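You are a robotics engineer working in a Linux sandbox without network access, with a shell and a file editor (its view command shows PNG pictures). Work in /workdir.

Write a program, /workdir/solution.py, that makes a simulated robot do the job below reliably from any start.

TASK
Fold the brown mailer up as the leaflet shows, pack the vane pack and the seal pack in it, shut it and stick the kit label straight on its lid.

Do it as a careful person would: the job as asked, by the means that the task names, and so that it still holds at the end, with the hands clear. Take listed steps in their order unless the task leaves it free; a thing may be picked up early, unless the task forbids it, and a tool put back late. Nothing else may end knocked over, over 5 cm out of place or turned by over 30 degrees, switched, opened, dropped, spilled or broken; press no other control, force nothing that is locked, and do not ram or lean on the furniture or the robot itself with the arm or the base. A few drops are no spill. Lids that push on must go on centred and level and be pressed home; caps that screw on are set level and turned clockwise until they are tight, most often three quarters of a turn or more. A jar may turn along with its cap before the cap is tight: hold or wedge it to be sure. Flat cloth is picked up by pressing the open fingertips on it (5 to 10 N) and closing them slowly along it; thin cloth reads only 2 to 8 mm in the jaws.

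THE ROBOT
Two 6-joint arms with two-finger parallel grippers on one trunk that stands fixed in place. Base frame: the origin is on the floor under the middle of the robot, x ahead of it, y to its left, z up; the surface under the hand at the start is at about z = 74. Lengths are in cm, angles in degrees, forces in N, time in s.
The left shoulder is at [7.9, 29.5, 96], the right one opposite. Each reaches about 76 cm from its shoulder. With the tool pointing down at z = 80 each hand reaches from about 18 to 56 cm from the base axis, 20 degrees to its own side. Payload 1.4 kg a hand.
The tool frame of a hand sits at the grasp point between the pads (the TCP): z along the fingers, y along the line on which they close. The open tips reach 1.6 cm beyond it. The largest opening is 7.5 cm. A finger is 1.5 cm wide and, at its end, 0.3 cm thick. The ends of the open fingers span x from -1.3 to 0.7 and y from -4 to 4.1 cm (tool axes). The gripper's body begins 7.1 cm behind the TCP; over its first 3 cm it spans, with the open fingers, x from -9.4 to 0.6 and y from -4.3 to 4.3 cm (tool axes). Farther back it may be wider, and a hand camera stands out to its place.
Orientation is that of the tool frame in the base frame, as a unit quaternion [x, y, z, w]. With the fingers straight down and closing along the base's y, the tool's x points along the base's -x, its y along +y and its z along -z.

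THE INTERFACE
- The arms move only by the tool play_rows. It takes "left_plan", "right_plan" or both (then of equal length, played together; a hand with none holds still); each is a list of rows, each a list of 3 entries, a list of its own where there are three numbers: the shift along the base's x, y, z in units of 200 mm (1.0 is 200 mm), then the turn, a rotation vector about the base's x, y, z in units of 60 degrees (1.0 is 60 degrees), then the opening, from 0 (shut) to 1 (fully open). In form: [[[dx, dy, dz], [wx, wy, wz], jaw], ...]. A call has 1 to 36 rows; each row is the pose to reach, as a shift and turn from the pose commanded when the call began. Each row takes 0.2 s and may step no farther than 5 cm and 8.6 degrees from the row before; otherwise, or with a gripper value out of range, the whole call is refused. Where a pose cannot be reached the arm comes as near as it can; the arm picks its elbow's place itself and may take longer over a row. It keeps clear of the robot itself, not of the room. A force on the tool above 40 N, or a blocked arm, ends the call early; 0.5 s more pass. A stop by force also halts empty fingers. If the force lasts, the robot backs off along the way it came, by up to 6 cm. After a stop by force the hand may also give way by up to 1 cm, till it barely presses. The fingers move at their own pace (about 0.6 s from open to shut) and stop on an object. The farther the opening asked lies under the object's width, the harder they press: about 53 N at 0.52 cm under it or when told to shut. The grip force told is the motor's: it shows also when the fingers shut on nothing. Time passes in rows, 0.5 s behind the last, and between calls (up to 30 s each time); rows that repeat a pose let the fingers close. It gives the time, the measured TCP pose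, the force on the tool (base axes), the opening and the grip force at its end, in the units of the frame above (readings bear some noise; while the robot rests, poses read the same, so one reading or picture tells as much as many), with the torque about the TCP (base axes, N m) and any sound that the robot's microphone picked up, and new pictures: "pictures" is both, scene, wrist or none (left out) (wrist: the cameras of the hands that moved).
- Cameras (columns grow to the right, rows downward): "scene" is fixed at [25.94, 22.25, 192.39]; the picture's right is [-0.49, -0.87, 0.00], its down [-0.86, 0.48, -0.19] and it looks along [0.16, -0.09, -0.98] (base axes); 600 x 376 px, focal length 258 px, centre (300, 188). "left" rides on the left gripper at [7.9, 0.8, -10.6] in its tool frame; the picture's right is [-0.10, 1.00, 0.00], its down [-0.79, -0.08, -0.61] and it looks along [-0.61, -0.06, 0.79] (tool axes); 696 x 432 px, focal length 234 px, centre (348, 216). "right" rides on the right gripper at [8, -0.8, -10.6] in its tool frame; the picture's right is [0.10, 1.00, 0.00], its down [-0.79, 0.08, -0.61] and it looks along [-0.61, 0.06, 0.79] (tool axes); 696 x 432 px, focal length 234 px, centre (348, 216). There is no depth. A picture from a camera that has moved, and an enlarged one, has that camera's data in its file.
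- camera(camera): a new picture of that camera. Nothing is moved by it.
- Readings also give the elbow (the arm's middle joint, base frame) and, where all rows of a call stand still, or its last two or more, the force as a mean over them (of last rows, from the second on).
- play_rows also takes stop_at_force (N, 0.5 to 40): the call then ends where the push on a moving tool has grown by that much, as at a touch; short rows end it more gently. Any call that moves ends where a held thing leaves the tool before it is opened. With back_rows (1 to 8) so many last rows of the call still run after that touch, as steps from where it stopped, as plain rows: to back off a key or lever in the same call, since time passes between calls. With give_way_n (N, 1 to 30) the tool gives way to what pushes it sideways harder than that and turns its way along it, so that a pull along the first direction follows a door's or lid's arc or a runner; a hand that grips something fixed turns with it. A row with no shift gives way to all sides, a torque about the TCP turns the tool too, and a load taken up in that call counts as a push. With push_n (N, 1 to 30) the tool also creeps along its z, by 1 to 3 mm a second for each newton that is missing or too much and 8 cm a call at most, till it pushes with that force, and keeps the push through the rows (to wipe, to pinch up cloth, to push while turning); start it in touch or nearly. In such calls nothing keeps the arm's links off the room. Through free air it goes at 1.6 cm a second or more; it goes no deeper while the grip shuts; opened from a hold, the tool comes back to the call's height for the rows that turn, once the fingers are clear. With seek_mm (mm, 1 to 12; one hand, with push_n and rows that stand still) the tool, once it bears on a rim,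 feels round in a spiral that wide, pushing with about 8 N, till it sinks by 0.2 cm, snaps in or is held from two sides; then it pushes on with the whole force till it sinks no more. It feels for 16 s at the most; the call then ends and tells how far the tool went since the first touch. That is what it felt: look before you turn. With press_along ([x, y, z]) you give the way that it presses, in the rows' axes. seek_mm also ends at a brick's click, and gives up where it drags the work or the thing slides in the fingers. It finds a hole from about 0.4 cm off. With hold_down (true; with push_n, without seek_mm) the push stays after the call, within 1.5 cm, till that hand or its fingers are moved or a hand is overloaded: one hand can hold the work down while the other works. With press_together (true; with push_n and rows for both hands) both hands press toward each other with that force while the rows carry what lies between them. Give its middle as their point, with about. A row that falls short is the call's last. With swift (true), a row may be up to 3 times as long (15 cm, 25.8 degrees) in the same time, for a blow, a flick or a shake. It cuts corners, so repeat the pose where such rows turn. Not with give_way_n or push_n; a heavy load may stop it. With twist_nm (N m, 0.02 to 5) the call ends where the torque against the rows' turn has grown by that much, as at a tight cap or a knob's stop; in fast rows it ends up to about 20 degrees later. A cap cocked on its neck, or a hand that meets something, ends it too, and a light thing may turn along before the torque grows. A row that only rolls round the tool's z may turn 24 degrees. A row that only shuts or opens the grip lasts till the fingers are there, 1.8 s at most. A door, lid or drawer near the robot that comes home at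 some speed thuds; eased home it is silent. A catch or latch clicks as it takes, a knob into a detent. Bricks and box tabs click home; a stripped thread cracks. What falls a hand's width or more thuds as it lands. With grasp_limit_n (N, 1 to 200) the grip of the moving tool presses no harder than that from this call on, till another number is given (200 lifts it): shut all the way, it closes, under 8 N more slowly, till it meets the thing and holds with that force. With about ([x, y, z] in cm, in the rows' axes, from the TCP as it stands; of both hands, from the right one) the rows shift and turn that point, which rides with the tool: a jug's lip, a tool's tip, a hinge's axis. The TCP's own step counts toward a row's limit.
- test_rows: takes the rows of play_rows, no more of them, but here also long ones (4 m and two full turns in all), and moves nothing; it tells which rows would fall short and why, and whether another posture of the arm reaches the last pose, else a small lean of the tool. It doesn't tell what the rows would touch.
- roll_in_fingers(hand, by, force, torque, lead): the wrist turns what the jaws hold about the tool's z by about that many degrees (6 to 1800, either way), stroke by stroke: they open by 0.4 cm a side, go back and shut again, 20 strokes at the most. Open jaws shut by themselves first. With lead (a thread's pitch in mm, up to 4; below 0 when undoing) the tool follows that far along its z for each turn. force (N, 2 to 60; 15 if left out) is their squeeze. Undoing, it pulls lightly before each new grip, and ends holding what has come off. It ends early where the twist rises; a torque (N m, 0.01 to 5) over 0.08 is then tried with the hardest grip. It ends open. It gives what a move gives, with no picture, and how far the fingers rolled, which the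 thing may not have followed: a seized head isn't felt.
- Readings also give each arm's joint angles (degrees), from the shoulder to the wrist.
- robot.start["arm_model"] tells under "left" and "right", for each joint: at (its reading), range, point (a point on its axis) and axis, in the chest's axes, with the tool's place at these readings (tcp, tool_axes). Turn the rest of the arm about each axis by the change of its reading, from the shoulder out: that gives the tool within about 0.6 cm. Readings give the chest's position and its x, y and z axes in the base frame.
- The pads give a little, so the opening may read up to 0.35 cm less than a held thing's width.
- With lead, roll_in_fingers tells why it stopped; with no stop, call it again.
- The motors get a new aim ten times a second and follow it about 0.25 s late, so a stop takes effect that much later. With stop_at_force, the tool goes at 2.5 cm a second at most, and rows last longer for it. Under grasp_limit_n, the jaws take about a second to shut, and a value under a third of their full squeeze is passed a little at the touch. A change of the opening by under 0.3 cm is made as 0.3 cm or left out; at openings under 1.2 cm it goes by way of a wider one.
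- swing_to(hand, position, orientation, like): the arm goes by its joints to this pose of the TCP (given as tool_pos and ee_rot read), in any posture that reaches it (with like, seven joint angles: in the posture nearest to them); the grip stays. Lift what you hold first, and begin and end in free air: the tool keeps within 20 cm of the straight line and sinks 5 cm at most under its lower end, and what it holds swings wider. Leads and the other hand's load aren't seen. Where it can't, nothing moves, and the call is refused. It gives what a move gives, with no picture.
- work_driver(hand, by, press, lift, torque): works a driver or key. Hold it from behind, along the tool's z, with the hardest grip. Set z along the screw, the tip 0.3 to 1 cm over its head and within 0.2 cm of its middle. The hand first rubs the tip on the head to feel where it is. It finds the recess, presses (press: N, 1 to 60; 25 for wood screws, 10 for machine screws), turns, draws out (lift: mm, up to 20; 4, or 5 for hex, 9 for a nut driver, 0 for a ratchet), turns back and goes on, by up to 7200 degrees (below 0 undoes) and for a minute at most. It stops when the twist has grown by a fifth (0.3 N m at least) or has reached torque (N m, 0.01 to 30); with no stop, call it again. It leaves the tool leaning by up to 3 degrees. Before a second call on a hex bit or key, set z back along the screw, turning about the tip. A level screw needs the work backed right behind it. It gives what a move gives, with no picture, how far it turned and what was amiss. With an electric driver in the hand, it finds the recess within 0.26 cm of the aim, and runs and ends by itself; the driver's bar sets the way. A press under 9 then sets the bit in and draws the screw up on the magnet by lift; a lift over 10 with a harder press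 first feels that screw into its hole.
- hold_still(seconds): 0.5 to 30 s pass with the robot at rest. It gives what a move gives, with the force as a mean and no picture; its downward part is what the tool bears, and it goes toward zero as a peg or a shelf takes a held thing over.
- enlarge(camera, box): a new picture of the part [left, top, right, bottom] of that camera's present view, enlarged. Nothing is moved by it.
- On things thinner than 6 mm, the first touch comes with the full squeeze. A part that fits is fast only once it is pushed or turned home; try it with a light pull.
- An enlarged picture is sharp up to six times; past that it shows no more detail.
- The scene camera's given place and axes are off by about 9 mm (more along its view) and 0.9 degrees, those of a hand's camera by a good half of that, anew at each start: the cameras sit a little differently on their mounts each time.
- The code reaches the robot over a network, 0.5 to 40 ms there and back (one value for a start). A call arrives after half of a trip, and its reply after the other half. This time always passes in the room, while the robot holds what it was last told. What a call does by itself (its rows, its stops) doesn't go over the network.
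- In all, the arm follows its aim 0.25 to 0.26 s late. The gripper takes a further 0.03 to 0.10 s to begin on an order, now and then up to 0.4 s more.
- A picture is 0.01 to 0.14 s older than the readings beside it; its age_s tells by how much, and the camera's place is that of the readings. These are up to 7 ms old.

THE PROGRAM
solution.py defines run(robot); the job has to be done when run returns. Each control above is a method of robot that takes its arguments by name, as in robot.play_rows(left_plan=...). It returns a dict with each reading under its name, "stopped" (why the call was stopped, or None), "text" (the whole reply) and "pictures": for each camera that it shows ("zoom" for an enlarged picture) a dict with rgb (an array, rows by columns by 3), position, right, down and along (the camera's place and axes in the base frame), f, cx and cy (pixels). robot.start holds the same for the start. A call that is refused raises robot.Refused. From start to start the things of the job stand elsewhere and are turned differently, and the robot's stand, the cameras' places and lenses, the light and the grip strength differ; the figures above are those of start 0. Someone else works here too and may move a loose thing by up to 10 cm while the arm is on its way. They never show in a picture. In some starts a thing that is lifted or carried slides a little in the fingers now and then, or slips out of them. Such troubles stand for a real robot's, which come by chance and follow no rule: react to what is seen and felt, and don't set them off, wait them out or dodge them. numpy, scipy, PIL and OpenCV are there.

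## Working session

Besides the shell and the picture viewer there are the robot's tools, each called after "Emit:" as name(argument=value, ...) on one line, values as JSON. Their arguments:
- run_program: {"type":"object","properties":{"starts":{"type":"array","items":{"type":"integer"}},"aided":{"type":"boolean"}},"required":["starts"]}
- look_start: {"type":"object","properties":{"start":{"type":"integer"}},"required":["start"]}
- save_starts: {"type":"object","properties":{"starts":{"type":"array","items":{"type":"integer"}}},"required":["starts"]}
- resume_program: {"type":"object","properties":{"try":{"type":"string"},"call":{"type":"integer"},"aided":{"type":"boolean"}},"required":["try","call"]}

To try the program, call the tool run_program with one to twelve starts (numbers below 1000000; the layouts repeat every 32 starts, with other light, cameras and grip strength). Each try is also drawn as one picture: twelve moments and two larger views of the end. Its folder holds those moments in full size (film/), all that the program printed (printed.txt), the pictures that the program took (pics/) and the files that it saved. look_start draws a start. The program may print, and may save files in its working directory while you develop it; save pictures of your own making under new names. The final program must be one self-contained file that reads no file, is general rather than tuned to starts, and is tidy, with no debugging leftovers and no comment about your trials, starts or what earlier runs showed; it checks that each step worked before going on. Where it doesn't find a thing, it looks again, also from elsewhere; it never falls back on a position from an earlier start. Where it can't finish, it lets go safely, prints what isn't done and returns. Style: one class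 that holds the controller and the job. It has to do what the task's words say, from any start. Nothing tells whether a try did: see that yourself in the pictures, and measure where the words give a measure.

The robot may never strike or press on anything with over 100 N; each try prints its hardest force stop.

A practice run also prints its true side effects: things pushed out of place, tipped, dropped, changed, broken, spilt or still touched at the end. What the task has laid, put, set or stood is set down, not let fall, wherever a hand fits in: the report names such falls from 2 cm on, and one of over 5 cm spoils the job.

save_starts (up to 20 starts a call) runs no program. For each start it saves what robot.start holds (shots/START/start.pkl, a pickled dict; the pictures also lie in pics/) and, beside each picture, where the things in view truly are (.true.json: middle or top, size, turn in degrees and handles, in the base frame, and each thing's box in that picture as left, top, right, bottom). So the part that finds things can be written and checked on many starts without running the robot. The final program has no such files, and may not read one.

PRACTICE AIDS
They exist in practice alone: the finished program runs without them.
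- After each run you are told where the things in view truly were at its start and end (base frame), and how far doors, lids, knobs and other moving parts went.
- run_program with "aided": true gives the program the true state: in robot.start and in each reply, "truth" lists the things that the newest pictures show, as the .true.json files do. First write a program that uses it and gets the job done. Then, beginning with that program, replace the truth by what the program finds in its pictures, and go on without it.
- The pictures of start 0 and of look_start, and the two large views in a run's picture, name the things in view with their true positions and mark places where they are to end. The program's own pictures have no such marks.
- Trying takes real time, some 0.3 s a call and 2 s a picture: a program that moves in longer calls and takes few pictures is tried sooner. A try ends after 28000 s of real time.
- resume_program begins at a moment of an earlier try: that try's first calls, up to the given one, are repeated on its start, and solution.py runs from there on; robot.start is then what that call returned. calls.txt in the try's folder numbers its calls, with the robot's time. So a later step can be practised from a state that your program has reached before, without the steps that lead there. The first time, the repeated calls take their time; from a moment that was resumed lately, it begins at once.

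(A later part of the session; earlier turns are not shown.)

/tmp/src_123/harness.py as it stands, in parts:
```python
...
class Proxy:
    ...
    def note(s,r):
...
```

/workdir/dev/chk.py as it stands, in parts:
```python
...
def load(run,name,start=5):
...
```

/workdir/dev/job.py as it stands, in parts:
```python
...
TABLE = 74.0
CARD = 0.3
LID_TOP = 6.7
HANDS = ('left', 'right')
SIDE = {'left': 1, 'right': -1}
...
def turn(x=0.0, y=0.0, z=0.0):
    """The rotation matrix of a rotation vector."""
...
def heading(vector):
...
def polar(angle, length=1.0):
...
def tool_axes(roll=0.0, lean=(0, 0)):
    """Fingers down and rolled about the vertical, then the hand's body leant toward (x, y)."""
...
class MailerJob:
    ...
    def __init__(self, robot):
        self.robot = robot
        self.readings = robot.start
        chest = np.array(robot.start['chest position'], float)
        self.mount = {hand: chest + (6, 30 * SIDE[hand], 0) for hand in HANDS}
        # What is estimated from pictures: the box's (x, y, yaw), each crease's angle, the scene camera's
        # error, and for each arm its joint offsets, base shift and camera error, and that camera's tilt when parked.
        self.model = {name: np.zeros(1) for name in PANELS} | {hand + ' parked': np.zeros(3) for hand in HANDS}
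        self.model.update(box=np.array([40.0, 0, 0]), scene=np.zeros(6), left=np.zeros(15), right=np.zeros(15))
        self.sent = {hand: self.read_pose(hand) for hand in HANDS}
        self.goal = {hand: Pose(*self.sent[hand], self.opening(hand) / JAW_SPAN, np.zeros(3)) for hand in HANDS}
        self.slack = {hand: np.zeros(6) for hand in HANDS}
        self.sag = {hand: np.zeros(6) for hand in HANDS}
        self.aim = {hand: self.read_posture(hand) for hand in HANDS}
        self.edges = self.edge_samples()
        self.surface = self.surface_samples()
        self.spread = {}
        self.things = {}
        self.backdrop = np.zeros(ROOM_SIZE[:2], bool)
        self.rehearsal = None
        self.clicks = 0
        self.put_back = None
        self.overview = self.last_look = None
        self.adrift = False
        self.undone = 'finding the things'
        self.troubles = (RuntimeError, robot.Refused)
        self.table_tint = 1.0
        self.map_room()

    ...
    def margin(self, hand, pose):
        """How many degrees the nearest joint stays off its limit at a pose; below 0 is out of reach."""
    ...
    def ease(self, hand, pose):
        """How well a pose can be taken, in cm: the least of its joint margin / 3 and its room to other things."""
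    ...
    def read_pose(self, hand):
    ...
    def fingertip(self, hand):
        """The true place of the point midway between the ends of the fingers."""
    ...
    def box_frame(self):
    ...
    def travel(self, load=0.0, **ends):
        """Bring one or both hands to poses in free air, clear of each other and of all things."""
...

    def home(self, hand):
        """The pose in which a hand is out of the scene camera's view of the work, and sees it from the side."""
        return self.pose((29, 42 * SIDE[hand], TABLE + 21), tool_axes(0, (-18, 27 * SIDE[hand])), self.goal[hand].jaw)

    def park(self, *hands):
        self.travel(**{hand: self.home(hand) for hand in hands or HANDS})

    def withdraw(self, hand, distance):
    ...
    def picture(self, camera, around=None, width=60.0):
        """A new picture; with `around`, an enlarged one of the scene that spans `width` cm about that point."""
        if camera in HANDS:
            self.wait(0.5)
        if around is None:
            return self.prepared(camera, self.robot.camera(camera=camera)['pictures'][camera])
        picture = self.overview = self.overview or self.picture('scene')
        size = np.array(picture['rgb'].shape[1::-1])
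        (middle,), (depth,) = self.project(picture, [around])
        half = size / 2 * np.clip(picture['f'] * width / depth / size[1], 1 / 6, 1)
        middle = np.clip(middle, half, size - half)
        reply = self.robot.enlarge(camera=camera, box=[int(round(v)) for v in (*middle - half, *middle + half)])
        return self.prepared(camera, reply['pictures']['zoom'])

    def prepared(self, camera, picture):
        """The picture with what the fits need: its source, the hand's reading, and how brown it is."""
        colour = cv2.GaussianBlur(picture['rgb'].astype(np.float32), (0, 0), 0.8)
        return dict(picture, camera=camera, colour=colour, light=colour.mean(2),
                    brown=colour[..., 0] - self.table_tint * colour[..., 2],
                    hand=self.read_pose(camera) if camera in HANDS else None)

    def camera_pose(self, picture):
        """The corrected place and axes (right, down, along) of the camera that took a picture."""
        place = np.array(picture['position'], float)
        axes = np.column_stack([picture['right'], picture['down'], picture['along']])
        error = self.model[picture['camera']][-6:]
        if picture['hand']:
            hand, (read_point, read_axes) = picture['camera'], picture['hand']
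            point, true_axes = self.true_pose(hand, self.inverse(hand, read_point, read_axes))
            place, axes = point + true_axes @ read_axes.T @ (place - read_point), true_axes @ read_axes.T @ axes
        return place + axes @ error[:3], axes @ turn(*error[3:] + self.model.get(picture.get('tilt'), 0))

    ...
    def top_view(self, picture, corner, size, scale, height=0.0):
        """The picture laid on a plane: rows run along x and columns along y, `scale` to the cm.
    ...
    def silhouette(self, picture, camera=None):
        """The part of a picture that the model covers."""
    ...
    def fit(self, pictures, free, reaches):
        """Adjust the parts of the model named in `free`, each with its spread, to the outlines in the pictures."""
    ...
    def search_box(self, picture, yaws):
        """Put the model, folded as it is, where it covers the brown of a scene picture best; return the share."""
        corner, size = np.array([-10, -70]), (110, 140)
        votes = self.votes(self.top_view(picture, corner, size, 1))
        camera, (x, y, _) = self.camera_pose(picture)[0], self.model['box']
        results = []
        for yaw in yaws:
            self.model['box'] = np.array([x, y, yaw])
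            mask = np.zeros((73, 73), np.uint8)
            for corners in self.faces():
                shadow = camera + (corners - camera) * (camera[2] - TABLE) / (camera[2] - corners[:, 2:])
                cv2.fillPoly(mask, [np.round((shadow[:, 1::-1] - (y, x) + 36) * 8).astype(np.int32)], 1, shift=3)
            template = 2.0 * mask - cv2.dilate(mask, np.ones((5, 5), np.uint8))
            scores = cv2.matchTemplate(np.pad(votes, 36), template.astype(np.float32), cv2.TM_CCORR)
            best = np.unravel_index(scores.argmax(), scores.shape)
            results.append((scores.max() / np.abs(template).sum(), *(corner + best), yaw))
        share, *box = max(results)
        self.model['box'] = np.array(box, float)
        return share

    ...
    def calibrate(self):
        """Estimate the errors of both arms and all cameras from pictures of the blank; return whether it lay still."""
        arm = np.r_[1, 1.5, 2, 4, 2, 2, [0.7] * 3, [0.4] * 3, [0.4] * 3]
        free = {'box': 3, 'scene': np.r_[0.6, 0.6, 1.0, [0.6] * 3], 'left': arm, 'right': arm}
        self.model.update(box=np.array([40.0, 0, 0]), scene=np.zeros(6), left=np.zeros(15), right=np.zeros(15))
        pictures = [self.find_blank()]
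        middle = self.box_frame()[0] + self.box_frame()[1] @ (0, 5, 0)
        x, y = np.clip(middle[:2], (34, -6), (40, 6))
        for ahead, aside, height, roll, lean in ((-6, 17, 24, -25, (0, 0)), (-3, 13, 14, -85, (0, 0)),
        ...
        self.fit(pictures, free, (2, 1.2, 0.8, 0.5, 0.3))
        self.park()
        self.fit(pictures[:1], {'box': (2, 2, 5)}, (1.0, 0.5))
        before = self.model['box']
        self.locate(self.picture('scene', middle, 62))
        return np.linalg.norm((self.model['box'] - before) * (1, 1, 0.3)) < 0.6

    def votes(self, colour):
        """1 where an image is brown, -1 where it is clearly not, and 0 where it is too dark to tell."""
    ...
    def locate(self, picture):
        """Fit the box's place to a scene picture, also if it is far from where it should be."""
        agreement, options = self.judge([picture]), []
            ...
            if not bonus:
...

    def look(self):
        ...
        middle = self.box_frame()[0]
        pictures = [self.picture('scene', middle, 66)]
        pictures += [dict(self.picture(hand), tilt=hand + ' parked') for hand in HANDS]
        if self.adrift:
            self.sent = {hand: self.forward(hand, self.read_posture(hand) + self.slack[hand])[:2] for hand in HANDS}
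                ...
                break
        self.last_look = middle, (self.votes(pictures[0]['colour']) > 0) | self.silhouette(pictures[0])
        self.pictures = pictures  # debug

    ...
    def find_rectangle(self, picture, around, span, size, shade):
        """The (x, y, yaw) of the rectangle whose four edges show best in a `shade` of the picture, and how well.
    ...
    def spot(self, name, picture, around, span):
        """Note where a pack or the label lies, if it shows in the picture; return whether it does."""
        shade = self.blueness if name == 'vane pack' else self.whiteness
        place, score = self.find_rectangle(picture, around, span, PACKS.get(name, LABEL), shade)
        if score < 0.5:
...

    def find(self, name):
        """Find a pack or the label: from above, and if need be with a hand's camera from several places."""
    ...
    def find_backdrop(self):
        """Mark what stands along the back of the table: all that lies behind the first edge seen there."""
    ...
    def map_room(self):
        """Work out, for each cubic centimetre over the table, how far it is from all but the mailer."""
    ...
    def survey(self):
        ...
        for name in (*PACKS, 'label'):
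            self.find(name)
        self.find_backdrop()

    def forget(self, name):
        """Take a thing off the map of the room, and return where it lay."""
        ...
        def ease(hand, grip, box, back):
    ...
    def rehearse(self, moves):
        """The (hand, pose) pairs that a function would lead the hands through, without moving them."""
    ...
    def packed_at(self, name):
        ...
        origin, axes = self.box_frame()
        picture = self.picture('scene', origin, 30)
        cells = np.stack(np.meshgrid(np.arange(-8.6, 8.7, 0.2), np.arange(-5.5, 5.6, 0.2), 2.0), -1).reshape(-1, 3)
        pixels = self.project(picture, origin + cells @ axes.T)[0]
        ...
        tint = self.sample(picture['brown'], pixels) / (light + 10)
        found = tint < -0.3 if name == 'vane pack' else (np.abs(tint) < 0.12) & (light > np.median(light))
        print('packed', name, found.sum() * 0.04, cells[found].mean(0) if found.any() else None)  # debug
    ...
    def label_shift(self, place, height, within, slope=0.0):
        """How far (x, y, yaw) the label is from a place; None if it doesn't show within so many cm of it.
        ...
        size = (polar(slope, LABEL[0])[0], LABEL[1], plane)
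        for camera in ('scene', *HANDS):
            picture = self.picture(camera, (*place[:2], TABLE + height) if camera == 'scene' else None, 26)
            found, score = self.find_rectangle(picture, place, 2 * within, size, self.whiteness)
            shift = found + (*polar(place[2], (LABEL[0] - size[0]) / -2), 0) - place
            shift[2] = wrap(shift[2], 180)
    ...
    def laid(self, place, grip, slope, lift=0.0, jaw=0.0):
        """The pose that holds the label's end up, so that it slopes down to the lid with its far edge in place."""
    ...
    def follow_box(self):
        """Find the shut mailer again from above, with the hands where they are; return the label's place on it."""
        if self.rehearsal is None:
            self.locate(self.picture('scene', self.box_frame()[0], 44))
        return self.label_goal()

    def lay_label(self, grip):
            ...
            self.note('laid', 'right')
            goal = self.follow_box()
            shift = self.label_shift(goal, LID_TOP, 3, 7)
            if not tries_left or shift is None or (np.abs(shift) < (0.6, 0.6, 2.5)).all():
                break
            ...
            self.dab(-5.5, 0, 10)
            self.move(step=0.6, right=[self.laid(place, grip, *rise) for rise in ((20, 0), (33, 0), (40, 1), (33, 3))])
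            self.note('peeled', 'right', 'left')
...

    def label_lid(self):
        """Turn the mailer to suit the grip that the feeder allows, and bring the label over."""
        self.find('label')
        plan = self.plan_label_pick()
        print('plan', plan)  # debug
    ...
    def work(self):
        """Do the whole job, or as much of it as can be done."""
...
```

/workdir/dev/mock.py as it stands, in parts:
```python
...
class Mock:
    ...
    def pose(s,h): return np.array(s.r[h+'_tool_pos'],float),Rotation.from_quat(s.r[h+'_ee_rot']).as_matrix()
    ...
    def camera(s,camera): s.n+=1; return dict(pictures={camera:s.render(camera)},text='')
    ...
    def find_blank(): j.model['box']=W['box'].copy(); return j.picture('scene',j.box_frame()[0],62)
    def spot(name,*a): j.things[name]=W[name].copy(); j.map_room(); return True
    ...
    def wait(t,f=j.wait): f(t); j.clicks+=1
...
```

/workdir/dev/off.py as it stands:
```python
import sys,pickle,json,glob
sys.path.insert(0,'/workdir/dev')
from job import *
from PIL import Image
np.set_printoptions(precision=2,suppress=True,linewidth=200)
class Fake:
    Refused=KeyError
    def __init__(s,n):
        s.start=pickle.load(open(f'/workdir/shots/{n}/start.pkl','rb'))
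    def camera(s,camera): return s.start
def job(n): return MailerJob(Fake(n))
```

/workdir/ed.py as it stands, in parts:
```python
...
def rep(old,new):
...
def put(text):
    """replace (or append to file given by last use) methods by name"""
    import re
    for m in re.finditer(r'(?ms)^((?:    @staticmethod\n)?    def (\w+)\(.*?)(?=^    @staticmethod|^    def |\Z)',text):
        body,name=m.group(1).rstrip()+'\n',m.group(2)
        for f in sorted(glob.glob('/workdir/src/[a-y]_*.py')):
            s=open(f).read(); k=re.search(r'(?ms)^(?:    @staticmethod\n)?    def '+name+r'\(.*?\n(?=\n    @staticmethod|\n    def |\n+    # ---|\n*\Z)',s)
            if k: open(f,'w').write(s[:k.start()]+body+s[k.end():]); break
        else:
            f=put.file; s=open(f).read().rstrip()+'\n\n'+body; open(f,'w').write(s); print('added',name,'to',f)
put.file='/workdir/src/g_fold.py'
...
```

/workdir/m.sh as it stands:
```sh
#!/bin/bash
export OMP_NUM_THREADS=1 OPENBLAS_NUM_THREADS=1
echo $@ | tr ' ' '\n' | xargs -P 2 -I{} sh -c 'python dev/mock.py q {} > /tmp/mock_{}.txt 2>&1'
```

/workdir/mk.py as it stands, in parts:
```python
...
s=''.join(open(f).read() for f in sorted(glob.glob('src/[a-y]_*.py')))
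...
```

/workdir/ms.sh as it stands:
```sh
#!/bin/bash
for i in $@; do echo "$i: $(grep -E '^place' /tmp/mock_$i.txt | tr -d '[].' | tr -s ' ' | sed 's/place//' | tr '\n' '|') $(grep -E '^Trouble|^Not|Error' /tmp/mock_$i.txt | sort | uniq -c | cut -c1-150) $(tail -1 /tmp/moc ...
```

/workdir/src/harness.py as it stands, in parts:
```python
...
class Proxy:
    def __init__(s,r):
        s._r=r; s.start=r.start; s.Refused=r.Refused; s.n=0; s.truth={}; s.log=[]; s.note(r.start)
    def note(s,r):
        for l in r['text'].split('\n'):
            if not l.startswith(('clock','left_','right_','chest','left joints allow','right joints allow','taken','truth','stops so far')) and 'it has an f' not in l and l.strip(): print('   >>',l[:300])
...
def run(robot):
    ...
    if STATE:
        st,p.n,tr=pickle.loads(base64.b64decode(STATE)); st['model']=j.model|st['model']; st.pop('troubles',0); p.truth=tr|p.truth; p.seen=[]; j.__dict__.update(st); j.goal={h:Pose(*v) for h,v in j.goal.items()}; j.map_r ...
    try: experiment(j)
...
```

```bash
cd /workdir; cat > /tmp/e.py <<'EOF'
from ed import *
rep('''        self.spread = {}
''','''        # The cameras, the one first that sees the work from above: a low scene camera leaves that to the left hand.
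        sight = np.subtract(robot.start['pictures']['scene']['position'], (40, 5, TABLE))
        self.cameras = ('scene', *HANDS) if sight[2] > 1.9 * np.hypot(*sight[:2]) else ('left', 'scene', 'right')
        self.spread = {}
''')
put('''    def home(self, hand):
        """The pose in which a hand is out of the way of the work, and sees it from the side."""
        return self.pose((29, 42 * SIDE[hand], TABLE + 21), tool_axes(0, (-18, 27 * SIDE[hand])), self.goal[hand].jaw)

    def park(self, *hands):
        self.travel(**{hand: self.lookout(hand) for hand in hands or HANDS})
''')
rep('''    def park(self, *hands):
''','''    def lookout(self, hand):
        """The pose from which a hand watches the work."""
        above = self.pose((38, 6, TABLE + 33), tool_axes(25, (-10, 29)), 1.0)
        return above if hand == self.cameras[0] else self.home(hand)

    def park(self, *hands):
''')
rep('''        """A new picture; with `around`, an enlarged one of the scene that spans `width` cm about that point."""
        if camera in HANDS:
            self.wait(0.5)
        if around is None:
''','''        """A new picture; the scene camera's is enlarged to span `width` cm about the point `around`, if given."""
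        if camera in HANDS:
            self.wait(0.5)
        if camera in HANDS or around is None:
''')
rep('''        return dict(picture, camera=camera, colour=colour, light=colour.mean(2),
                    brown=colour[..., 0] - self.table_tint * colour[..., 2],
                    hand=self.read_pose(camera) if camera in HANDS else None)
''','''        parked = camera in HANDS and np.allclose(self.goal[camera].point, self.lookout(camera).point)
        return dict(picture, camera=camera, colour=colour, light=colour.mean(2),
                    brown=colour[..., 0] - self.table_tint * colour[..., 2],
                    hand=self.read_pose(camera) if camera in HANDS else None,
                    tilt=camera + ' parked' if parked else None)
''')
rep('''self.model.get(picture.get('tilt'), 0))''','''self.model.get(picture['tilt'], 0))''')
rep('''        self.model.update(box=np.array([40.0, 0, 0]), scene=np.zeros(6), left=np.zeros(15), right=np.zeros(15))
        pictures = [self.find_blank()]
''','''        self.model.update({name: np.zeros_like(self.model[name]) for name in (*self.cameras, 'left parked')})
        pictures = [self.find_blank()]
''')
rep('''        self.park()
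        self.fit(pictures[:1], {'box': (2, 2, 5)}, (1.0, 0.5))
''','''        self.park()
        if self.cameras[0] == 'left':
            self.fit([self.picture('left')], {'left parked': 1.5}, (2, 1.2, 0.8, 0.5))
        self.fit(pictures[:1], {'box': (2, 2, 5)}, (1.0, 0.5))
''')
rep('''        pictures = [self.picture('scene', middle, 66)]
        pictures += [dict(self.picture(hand), tilt=hand + ' parked') for hand in HANDS]
''','''        pictures = [self.picture(camera, middle, 66) for camera in self.cameras]
''')
rep('''        self.last_look = middle, (self.votes(pictures[0]['colour']) > 0) | self.silhouette(pictures[0])
''','''        scene = pictures[self.cameras.index('scene')]
        self.last_look = middle, (self.votes(scene['colour']) > 0) | self.silhouette(scene)
''')
rep('''        """Fit the box's place to a scene picture, also if it is far from where it should be."""''',
'''        """Fit the box's place to a picture from above, also if it is far from where it should be."""''')
rep('''where it covers the brown of a scene picture best''','''where it covers the brown of a picture best''')
rep('''    @staticmethod
    def blueness(view):''','''    @staticmethod
    def paleness(view):
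        """Whiteness that also tells white in the shade from the greenish table."""
        return np.log(view + 20) @ np.float32([3, -4, 2])

    @staticmethod
    def blueness(view):''')
rep('''        shade = self.blueness if name == 'vane pack' else self.whiteness
''','''        shade = {'vane pack': self.blueness, 'seal pack': self.paleness, 'label': self.whiteness}[name]
''')
rep('''            self.find(name)
        self.find_backdrop()
''','''            self.find(name)
        self.park()
        self.find_backdrop()
''')
rep('''        picture = self.picture('scene', origin, 30)
''','''        picture = self.picture(self.cameras[0], origin, 30)
''')
rep('''(np.abs(tint) < 0.12) & (light > np.median(light))''','''(np.abs(tint) < 0.22) & (light > np.median(light))''')
rep('''        for camera in ('scene', *HANDS):
            picture = self.picture(camera, (*place[:2], TABLE + height) if camera == 'scene' else None, 26)
            found, score = self.find_rectangle(picture, place, 2 * within, size, self.whiteness)
''','''        for camera in self.cameras:
            picture = self.picture(camera, (*place[:2], TABLE + height), 26)
            found, score = self.find_rectangle(picture, place, 2 * within + 2, size, self.whiteness)
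''')
rep('''            self.locate(self.picture('scene', self.box_frame()[0], 44))
''','''            self.locate(self.picture(self.cameras[0], self.box_frame()[0], 44))
''')
rep('''            goal = self.follow_box()
            shift = self.label_shift(goal, LID_TOP, 3, 7)
''','''            goal, rise = self.follow_box(), np.clip(self.fingertip('right')[2] - TABLE - LID_TOP - CARD, 0.7, 4)
            shift = self.label_shift(goal, LID_TOP, 3, heading((8.4, rise)))
''')
rep('''self.laid(place, grip, *rise) for rise in ((20, 0), (33, 0), (40, 1), (33, 3))''','''self.laid(place, grip, *peel) for peel in ((20, 0), (33, 0), (40, 1), (33, 3))''')
rep('''    def label_lid(self):
        """Turn the mailer to suit the grip that the feeder allows, and bring the label over."""
        self.find('label')
''','''    def find_label(self):
        """Find the label on the feeder; where the scene camera is low, look at it from above as well."""
        self.find('label')
        if self.cameras[0] != 'scene':
            place = self.things['label']
            home = heading(self.mount['right'][:2] - place[:2])
            lean = np.interp(np.linalg.norm(self.mount['right'][:2] - place[:2]), (25, 55), (12, 32))
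            tip = (*place[:2] + polar(home, lean / 4), TABLE + 17)
            self.travel(right=self.pose(tip, tool_axes(home + 180, polar(home, lean)), 1.0))
            self.spot('label', self.picture('right'), place, 6)

    def label_lid(self):
        """Turn the mailer to suit the grip that the feeder allows, and bring the label over."""
        self.find_label()
''')
EOF
PYTHONPATH=. python /tmp/e.py; python mk.py; python lint.py; grep -n "'scene'" src/[a-z]_*.py | cut -c1-170; cat dev/mock.py | head -70
```

```text
undefined attrs set()
undefined names set()
unused set() set()
long lines []
src/a_head.py:155:        sight = np.subtract(robot.start['pictures']['scene']['position'], (40, 5, TABLE))
src/a_head.py:156:        self.cameras = ('scene', *HANDS) if sight[2] > 1.9 * np.hypot(*sight[:2]) else ('left', 'scene', 'right')
src/c_vision.py:9:        picture = self.overview = self.overview or self.picture('scene')
src/c_vision.py:193:        picture = self.picture('scene')
src/c_vision.py:197:        shares = (self.search_box(self.picture(camera), range(-180, 180, 4)) for camera in ('scene', *HANDS))
src/c_vision.py:199:        picture = self.picture('scene', self.box_frame()[0] + self.box_frame()[1] @ (0, 7, 0), 62)
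src/c_vision.py:206:        free = {'box': 3, 'scene': np.r_[0.6, 0.6, 1.0, [0.6] * 3], 'left': arm, 'right': arm}
src/c_vision.py:226:        self.locate(self.picture('scene', middle, 62))
src/c_vision.py:291:        scene = pictures[self.cameras.index('scene')]
src/c_vision.py:300:        picture = self.picture('scene', middle, 66)
src/d_things.py:76:        if self.spot(name, self.picture('scene', middle, 76), middle, 66):
src/d_things.py:81:                   for picture in (self.picture('scene', middle, 76), self.picture(hand))):
src/d_things.py:87:        picture = self.picture('scene')
src/i_label.py:155:        if self.cameras[0] != 'scene':
"""ideal offline run: the world follows the program's own model; finds Python errors and reach problems"""
import sys,pickle,json,time,traceback; sys.path.insert(0,'/workdir/dev')
from job import *
np.set_printoptions(precision=2,suppress=True,linewidth=200)
class Mock:
    class Refused(Exception): pass
    def __init__(s,n):
        s.start=pickle.load(open(f'/workdir/shots/{n}/start.pkl','rb')); s.r={k:v for k,v in s.start.items() if k!='pictures'}; s.r['text']=''; s.r['stopped']=None; s.n=0; s.r['clock']=0; s.worst={}
        s.cams={}
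        for c,p in s.start['pictures'].items():
            A=np.column_stack([p['right'],p['down'],p['along']]); P=np.array(p['position'])
            if c in HANDS: t,R=s.pose(c); A,P=R.T@A,R.T@(P-t)
            s.cams[c]=(P,A,p['f'],p['cx'],p['cy'],p['rgb'].shape[:2])
    def pose(s,h): return np.array(s.r[h+'_tool_pos'],float),Rotation.from_quat(s.r[h+'_ee_rot']).as_matrix()
    def play_rows(s,**k):
        s.n+=1; j=s.j; P0={h:s.pose(h) for h in HANDS}; n=len(next(iter(k.values()))); assert 1<=n<=36
        for i in range(n):
            for h in HANDS:
                if h+'_plan' in k:
                    d,w,jaw=k[h+'_plan'][i]; s.r[h+'_tool_pos']=P0[h][0]+20*np.array(d); s.r[h+'_ee_rot']=Rotation.from_matrix(turn(*60*np.array(w))@P0[h][1]).as_quat(); s.r[h+'_grip_width']=7.5*jaw
        s.r['clock']+=.2*n+.5; j.clicks+=1; return dict(s.r)
    def hold_still(s,seconds): assert .5<=seconds<=30; s.n+=1; s.r['clock']+=seconds; return dict(s.r)
    def render(s,c,box=None):
        P,A,f,cx,cy,(H,W)=s.cams[c]; j=s.j
        if c in HANDS: t,R=s.pose(c); P,A=t+R@P,R@A
        if box: z=W/(box[2]-box[0]); f,cx,cy=f*z,(cx-box[0])*z,(cy-box[1])*z
        im=np.full((H,W,3),170,np.uint8); pic=dict(position=P,right=A[:,0],down=A[:,1],along=A[:,2],f=f,cx=cx,cy=cy)
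        def poly(Q,col):
            u,d=j.project(pic,Q,(P,A))
            if (d>1).sum()>2: cv2.fillPoly(im,[np.round((u[d>1]-.5)*8).astype(np.int32)],col,cv2.LINE_AA,3)
        for q in j.faces(): poly(q,(170,130,90))
        return dict(pic,rgb=im)
    def camera(s,camera): s.n+=1; return dict(pictures={camera:s.render(camera)},text='')
    def enlarge(s,camera,box): s.n+=1; return dict(pictures={'zoom':s.render(camera,box)},text='')
def mock(n,verbose=True):
    r=Mock(n); j=r.j=MailerJob(r); j.note=lambda *a,**k:None
    T={t['name']:t for t in json.load(open(f'/workdir/shots/{n}/pics/000_scene.true.json'))['things']} if 0 else None
    import glob
    T={}
    for f in glob.glob(f'/workdir/shots/{n}/pics/*.true.json'):
        d=json.load(open(f)); T.update({t['name']:t for t in (d if isinstance(d,list) else d['things'])})
    W={k:np.array([*T[v]['centre'][:2],T[v]['yaw']+o],float) for k,v,o in(('vane pack','vane pack',0),('seal pack','seal pack',0),('label','kit label',90),('box','brown mailer',0))}
    def find_blank(): j.model['box']=W['box'].copy(); return j.picture('scene',j.box_frame()[0],62)
    def spot(name,*a): j.things[name]=W[name].copy(); j.map_room(); return True
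    def pull(name,place,f=j.pull_nearer): f(name,place); W[name][:2]+=polar(heading(j.mount['left'][:2]-place[:2]),8)
    packed={}
    def down(name,pose,over,f=j.set_pack_down):
        f(name,pose,over); W[name]=np.r_[j.tip_of(pose)[:2],0]
        if over>6: packed[name]=j.in_box(j.tip_of(pose))[0]
    def packed_at(name,f=j.packed_at): f(name); return packed.get(name)
    def pinch(hand,name): j.move(dwell=4,**{hand:j.goal[hand]._replace(jaw=0.)})
    def wait(t,f=j.wait): f(t); j.clicks+=1
    def wing(h,f=j.fold_wing): f(h); j.creased(h+' wing',97)
    st={}
    def lshift(place,h,within,slope=0,f=j.label_shift):
        if j.rehearsal is None and not st.get('ran'): st['ran']=1; f(place,h,within,slope)
        return None if within==2.5 and not st.get('stuck') else np.zeros(3)
    def stick(g,f=j.stick_label): f(g); st['stuck']=j.rehearsal is None
    def backdrop():
        j.backdrop[max(int(W['label'][0]+13),68):]=True; j.map_room()
    j.find_blank,j.spot,j.pull_nearer,j.set_pack_down,j.packed_at,j.pinch,j.wait,j.fold_wing,j.label_shift,j.stick_label,j.find_backdrop=find_blank,spot,pull,down,packed_at,pinch,wait,wing,lshift,stick,backdrop
    j.holds=lambda n:True; j.overrun=lambda h:0; j.fingertip=lambda h:j.tip_of(j.goal[h])
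    if not verbose:
        j.calibrate=lambda:(find_blank(),True)[1]; j.look=lambda:j.rehearsal is None and j.park()
    ach=j.achieve
    def a(what,*x,**k):
        t=time.time(); c=r.r['clock']; ach(what,*x,**k); print(f'== {what} {r.r["clock"]-c:.0f}s cpu {time.time()-t:.0f} box',j.model['box'].round())
    j.achieve=a; j.work(); print('start',n,'clock',round(r.r['clock']),'calls',r.n); return j
if __name__=='__main__':
    for n in sys.argv[2:]: mock(int(n),sys.argv[1]=='v')
```

```bash
cd /workdir; cat > /tmp/e.py <<'EOF'
from ed import *
rep('''s.log=[]; s.note(r.start)
''','''s.log=[]; s.note(r.start)
        if STATE: s.start=dict(r.start,pictures=r.camera(camera='scene')['pictures'])
''')
rep('''p.truth=tr|p.truth;''','''p.n+=1; p.truth=tr|p.truth;''')
EOF
PYTHONPATH=. python /tmp/e.py; python mk.py; cat > /tmp/t.py <<'EOF'
import sys; sys.path.insert(0,'/workdir/dev')
from chk import *
j=job(18); j.find=lambda n:None; j.spot=lambda *a:None; j.picture=lambda *a:None
C=np.column_stack([(.1,1,0),(-.79,.08,-.61),(-.61,.06,.79)])
for pl in ((29.3,-37.5,14),(35,-23,4),(37.6,-16,-21),(45,-35,-36),(55.6,-31,-29),(63,-17,3),(56,-12,9),(62,-38,0)):
    j.things={'label':np.array(pl,float)}; j.map_room(); (h,p),=j.rehearse(j.find_label)
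    cam=p.point+p.axes@(8,-.8,-10.6); pts=np.array([(x,y,7.5) for x in(-5,5) for y in(-3.8,3.8)])@turn(z=pl[2]).T+(*pl[:2],74); loc=(pts-cam)@(p.axes@C)
    print(pl,'margin %.1f ease %.1f'%(j.margin(h,p),j.ease(h,p)),(loc[:,:2]/loc[:,2:]*234+(348,216)).round().astype(int).tolist())
EOF
python /tmp/t.py; ./m.sh 18 79 ; ./ms.sh 18 79
```

```text
(29.3, -37.5, 14) margin 32.4 ease 7.3 [[284, 124], [362, 84], [337, 196], [400, 175]]
(35, -23, 4) margin 37.2 ease 7.9 [[317, 92], [405, 117], [303, 180], [367, 193]]
(37.6, -16, -21) margin 41.2 ease 8.3 [[364, 93], [410, 152], [285, 154], [335, 192]]
(45, -35, -36) margin 44.8 ease 10.0 [[342, 94], [409, 139], [293, 165], [350, 190]]
(55.6, -31, -29) margin 51.1 ease 10.2 [[340, 101], [407, 139], [295, 162], [350, 183]]
(63, -17, 3) margin 49.8 ease 10.3 [[318, 106], [400, 126], [307, 167], [365, 178]]
(56, -12, 9) margin 52.8 ease 10.4 [[319, 106], [401, 127], [306, 168], [364, 180]]
(62, -38, 0) margin 52.1 ease 10.3 [[300, 115], [386, 115], [319, 173], [379, 174]]
18:  41 2 12 20| 45 10 -84 27| 43 16 -90 20| 35 20 -72 16| 43 5 -90 70| 41 8 -90 26| 41 -2 -90 22| 39 0 -90 26| 51 21 -90 30|  start 18 clock 1074 calls 468
79:  37 0 0 23| 43 2 -90 20| 41 0 -90 22| 39 8 -84 24| 37 12 -96 23| 41 2 -90 33| 41 -2 -90 22| 39 0 -90 34| 45 15 15 23|  start 79 clock 1093 calls 479
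```

```bash
cd /workdir; cat > /tmp/e.py <<'EOF'
from ed import *
rep('''            home = heading(self.mount['right'][:2] - place[:2])
            lean = np.interp(np.linalg.norm(self.mount['right'][:2] - place[:2]), (25, 55), (12, 32))
            tip = (*place[:2] + polar(home, lean / 4), TABLE + 17)
            self.travel(right=self.pose(tip, tool_axes(home + 180, polar(home, lean)), 1.0))
''','''            reach = place[:2] - self.mount['right'][:2]
            self.travel(right=self.pose((*place[:2], TABLE + 17), tool_axes(heading(reach), -0.45 * reach), 1.0))
''')
EOF
PYTHONPATH=. python /tmp/e.py; python mk.py; python /tmp/t.py; cat > /tmp/t2.py <<'EOF'
import sys,re; sys.path.insert(0,'/workdir/dev')
from chk import *
R=[]
for d in sorted(glob.glob('/workdir/shots/*')):
    s=int(d.split('/')[-1]); j=job(s); J=json.load(open(d+'/pics/000_scene.true.json')); T={t['name']:t for t in (J if isinstance(J,list) else J['things'])}
    pic=j.picture('scene'); view=j.top_view(pic,(24,-50),(44,110),1).reshape(-1,3); view=view[view.mean(1)>np.median(view.mean(1))]; tt=float(np.median(view[:,0]/view[:,2])); j.table_tint=tt
    b=T['brown mailer']; j.model['box']=np.array([*b['centre'][:2],b['yaw']],float); row=[s,tt,np.median(view)]
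    for c in ('scene','left','right'):
        p=j.picture(c); m=cv2.erode(j.silhouette(p),np.ones((7,7),np.uint8))>0; col=p['colour'][m]; col=col[(col[:,0]-col[:,2]>12)&(col.mean(1)>45)]
        allc=p['colour'].reshape(-1,3); allc=allc[allc.mean(1)>np.percentile(allc.mean(1),70)]; tb=np.median(allc,0)
        row+=[np.median((col[:,0]-tt*col[:,2]-3)/col.mean(1)) if len(col)>50 else np.nan,(tb[0]-tt*tb[2]-3)/tb.mean(),tb.mean()]
    R.append(row)
R=np.array(R); names='start tint tablelight card_s table_s light_s card_l table_l light_l card_r table_r light_r'.split()
for i,n in enumerate(names[1:],1):
    o=np.argsort(np.nan_to_num(R[:,i],nan=np.nanmedian(R[:,i]))); print(n,[(int(R[k,0]),round(float(R[k,i]),2)) for k in [*o[:3],*o[-3:]]])
EOF
python /tmp/t2.py
```

```text
(29.3, -37.5, 14) margin 32.8 ease 8.3 [[280, 90], [368, 39], [339, 178], [408, 152]]
(35, -23, 4) margin 35.6 ease 10.0 [[317, 38], [418, 72], [301, 155], [372, 172]]
(37.6, -16, -21) margin 36.8 ease 10.0 [[374, 28], [425, 114], [279, 118], [337, 169]]
(45, -35, -36) margin 36.9 ease 10.0 [[347, 19], [429, 89], [287, 131], [354, 167]]
(55.6, -31, -29) margin 32.2 ease 9.9 [[346, 6], [433, 79], [287, 123], [356, 158]]
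(63, -17, 3) margin -10.2 ease -3.4 [[314, 4], [431, 45], [300, 131], [376, 148]]
(56, -12, 9) margin 25.6 ease 8.5 [[316, 10], [429, 51], [299, 135], [374, 153]]
(62, -38, 0) margin -5.1 ease -1.7 [[290, 27], [413, 22], [317, 144], [393, 143]]Traceback (most recent call last):
  File "/tmp/t2.py", line 9, in <module>
    p=j.picture(c); m=cv2.erode(j.silhouette(p),np.ones((7,7),np.uint8))>0; col=p['colour'][m]; col=col[(col[:,0]-col[:,2]>12)&(col.mean(1)>45)]
  File "/workdir/dev/job.py", line 485, in picture
    self.wait(0.5)
    ~~~~~~~~~^^^^^
  File "/workdir/dev/job.py", line 380, in wait
    self.take(self.robot.hold_still(seconds=seconds))
              ^^^^^^^^^^^^^^^^^^^^^
AttributeError: 'Fake' object has no attribute 'hold_still'
```

```bash
cd /workdir; cat > /tmp/e.py <<'EOF'
from ed import *
rep('''            self.travel(right=self.pose((*place[:2], TABLE + 17), tool_axes(heading(reach), -0.45 * reach), 1.0))
''','''            tip = (*place[:2] - 0.07 * reach, TABLE + 17)
            self.travel(right=self.pose(tip, tool_axes(heading(reach), -0.55 * reach), 1.0))
''')
EOF
PYTHONPATH=. python /tmp/e.py; python mk.py; python /tmp/t.py; sed -i 's/j=job(s); J=/j=job(s); j.wait=lambda t:0; J=/' /tmp/t2.py; python /tmp/t2.py
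```

```text
(29.3, -37.5, 14) margin 34.3 ease 7.5 [[282, 107], [365, 62], [338, 185], [404, 162]]
(35, -23, 4) margin 38.8 ease 8.3 [[316, 66], [412, 95], [302, 166], [370, 180]]
(37.6, -16, -21) margin 41.9 ease 9.4 [[369, 61], [418, 133], [282, 135], [336, 179]]
(45, -35, -36) margin 44.1 ease 9.9 [[344, 58], [419, 114], [290, 147], [352, 177]]
(55.6, -31, -29) margin 46.2 ease 9.9 [[343, 57], [420, 111], [291, 142], [353, 169]]
(63, -17, 3) margin 41.1 ease 9.9 [[316, 62], [415, 90], [304, 147], [370, 161]]
(56, -12, 9) margin 46.0 ease 9.9 [[317, 62], [415, 92], [303, 151], [369, 165]]
(62, -38, 0) margin 45.0 ease 9.9 [[295, 75], [399, 74], [318, 157], [386, 157]]
tint [(136, 0.89), (11, 0.91), (98, 0.92), (139, 1.14), (169, 1.14), (100, 1.18)]
tablelight [(161, 161.57), (81, 163.99), (139, 164.17), (108, 224.48), (107, 229.02), (17, 237.47)]
card_s [(6, 0.39), (66, 0.39), (65, 0.4), (100, 0.46), (139, 0.46), (13, 0.47)]
table_s [(169, -0.02), (107, -0.02), (11, -0.02), (65, 0.02), (134, 0.02), (98, 0.02)]
light_s [(81, 170.72), (131, 176.5), (68, 176.94), (108, 239.18), (17, 243.21), (107, 249.72)]
card_l [(142, -0.0), (64, 0.18), (129, 0.2), (108, 0.53), (136, 0.54), (97, 0.57)]
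table_l [(142, -0.44), (64, -0.29), (129, -0.24), (163, 0.1), (136, 0.11), (97, 0.12)]
light_l [(5, 142.05), (68, 161.91), (78, 162.43), (1, 238.85), (65, 238.85), (138, 254.6)]
card_r [(70, 0.3), (142, 0.34), (169, 0.34), (68, 0.53), (75, 0.53), (82, 0.6)]
table_r [(70, -0.14), (169, -0.11), (139, -0.11), (75, 0.13), (137, 0.13), (82, 0.17)]
light_r [(168, 130.47), (146, 157.47), (164, 159.01), (1, 232.77), (50, 235.13), (142, 249.81)]
```

```bash
cd /workdir; S=shots; python mont.py 3 0.7 $S/142/pics/000_left.png $S/64/pics/000_left.png $S/129/pics/000_left.png $S/82/pics/000_right.png $S/70/pics/000_right.png $S/142/pics/000_scene.png $S/107/pics/000_scene.png $S/138/pics/000_left.png $S/100/pics/000_scene.png
```

```text
(no output)
```

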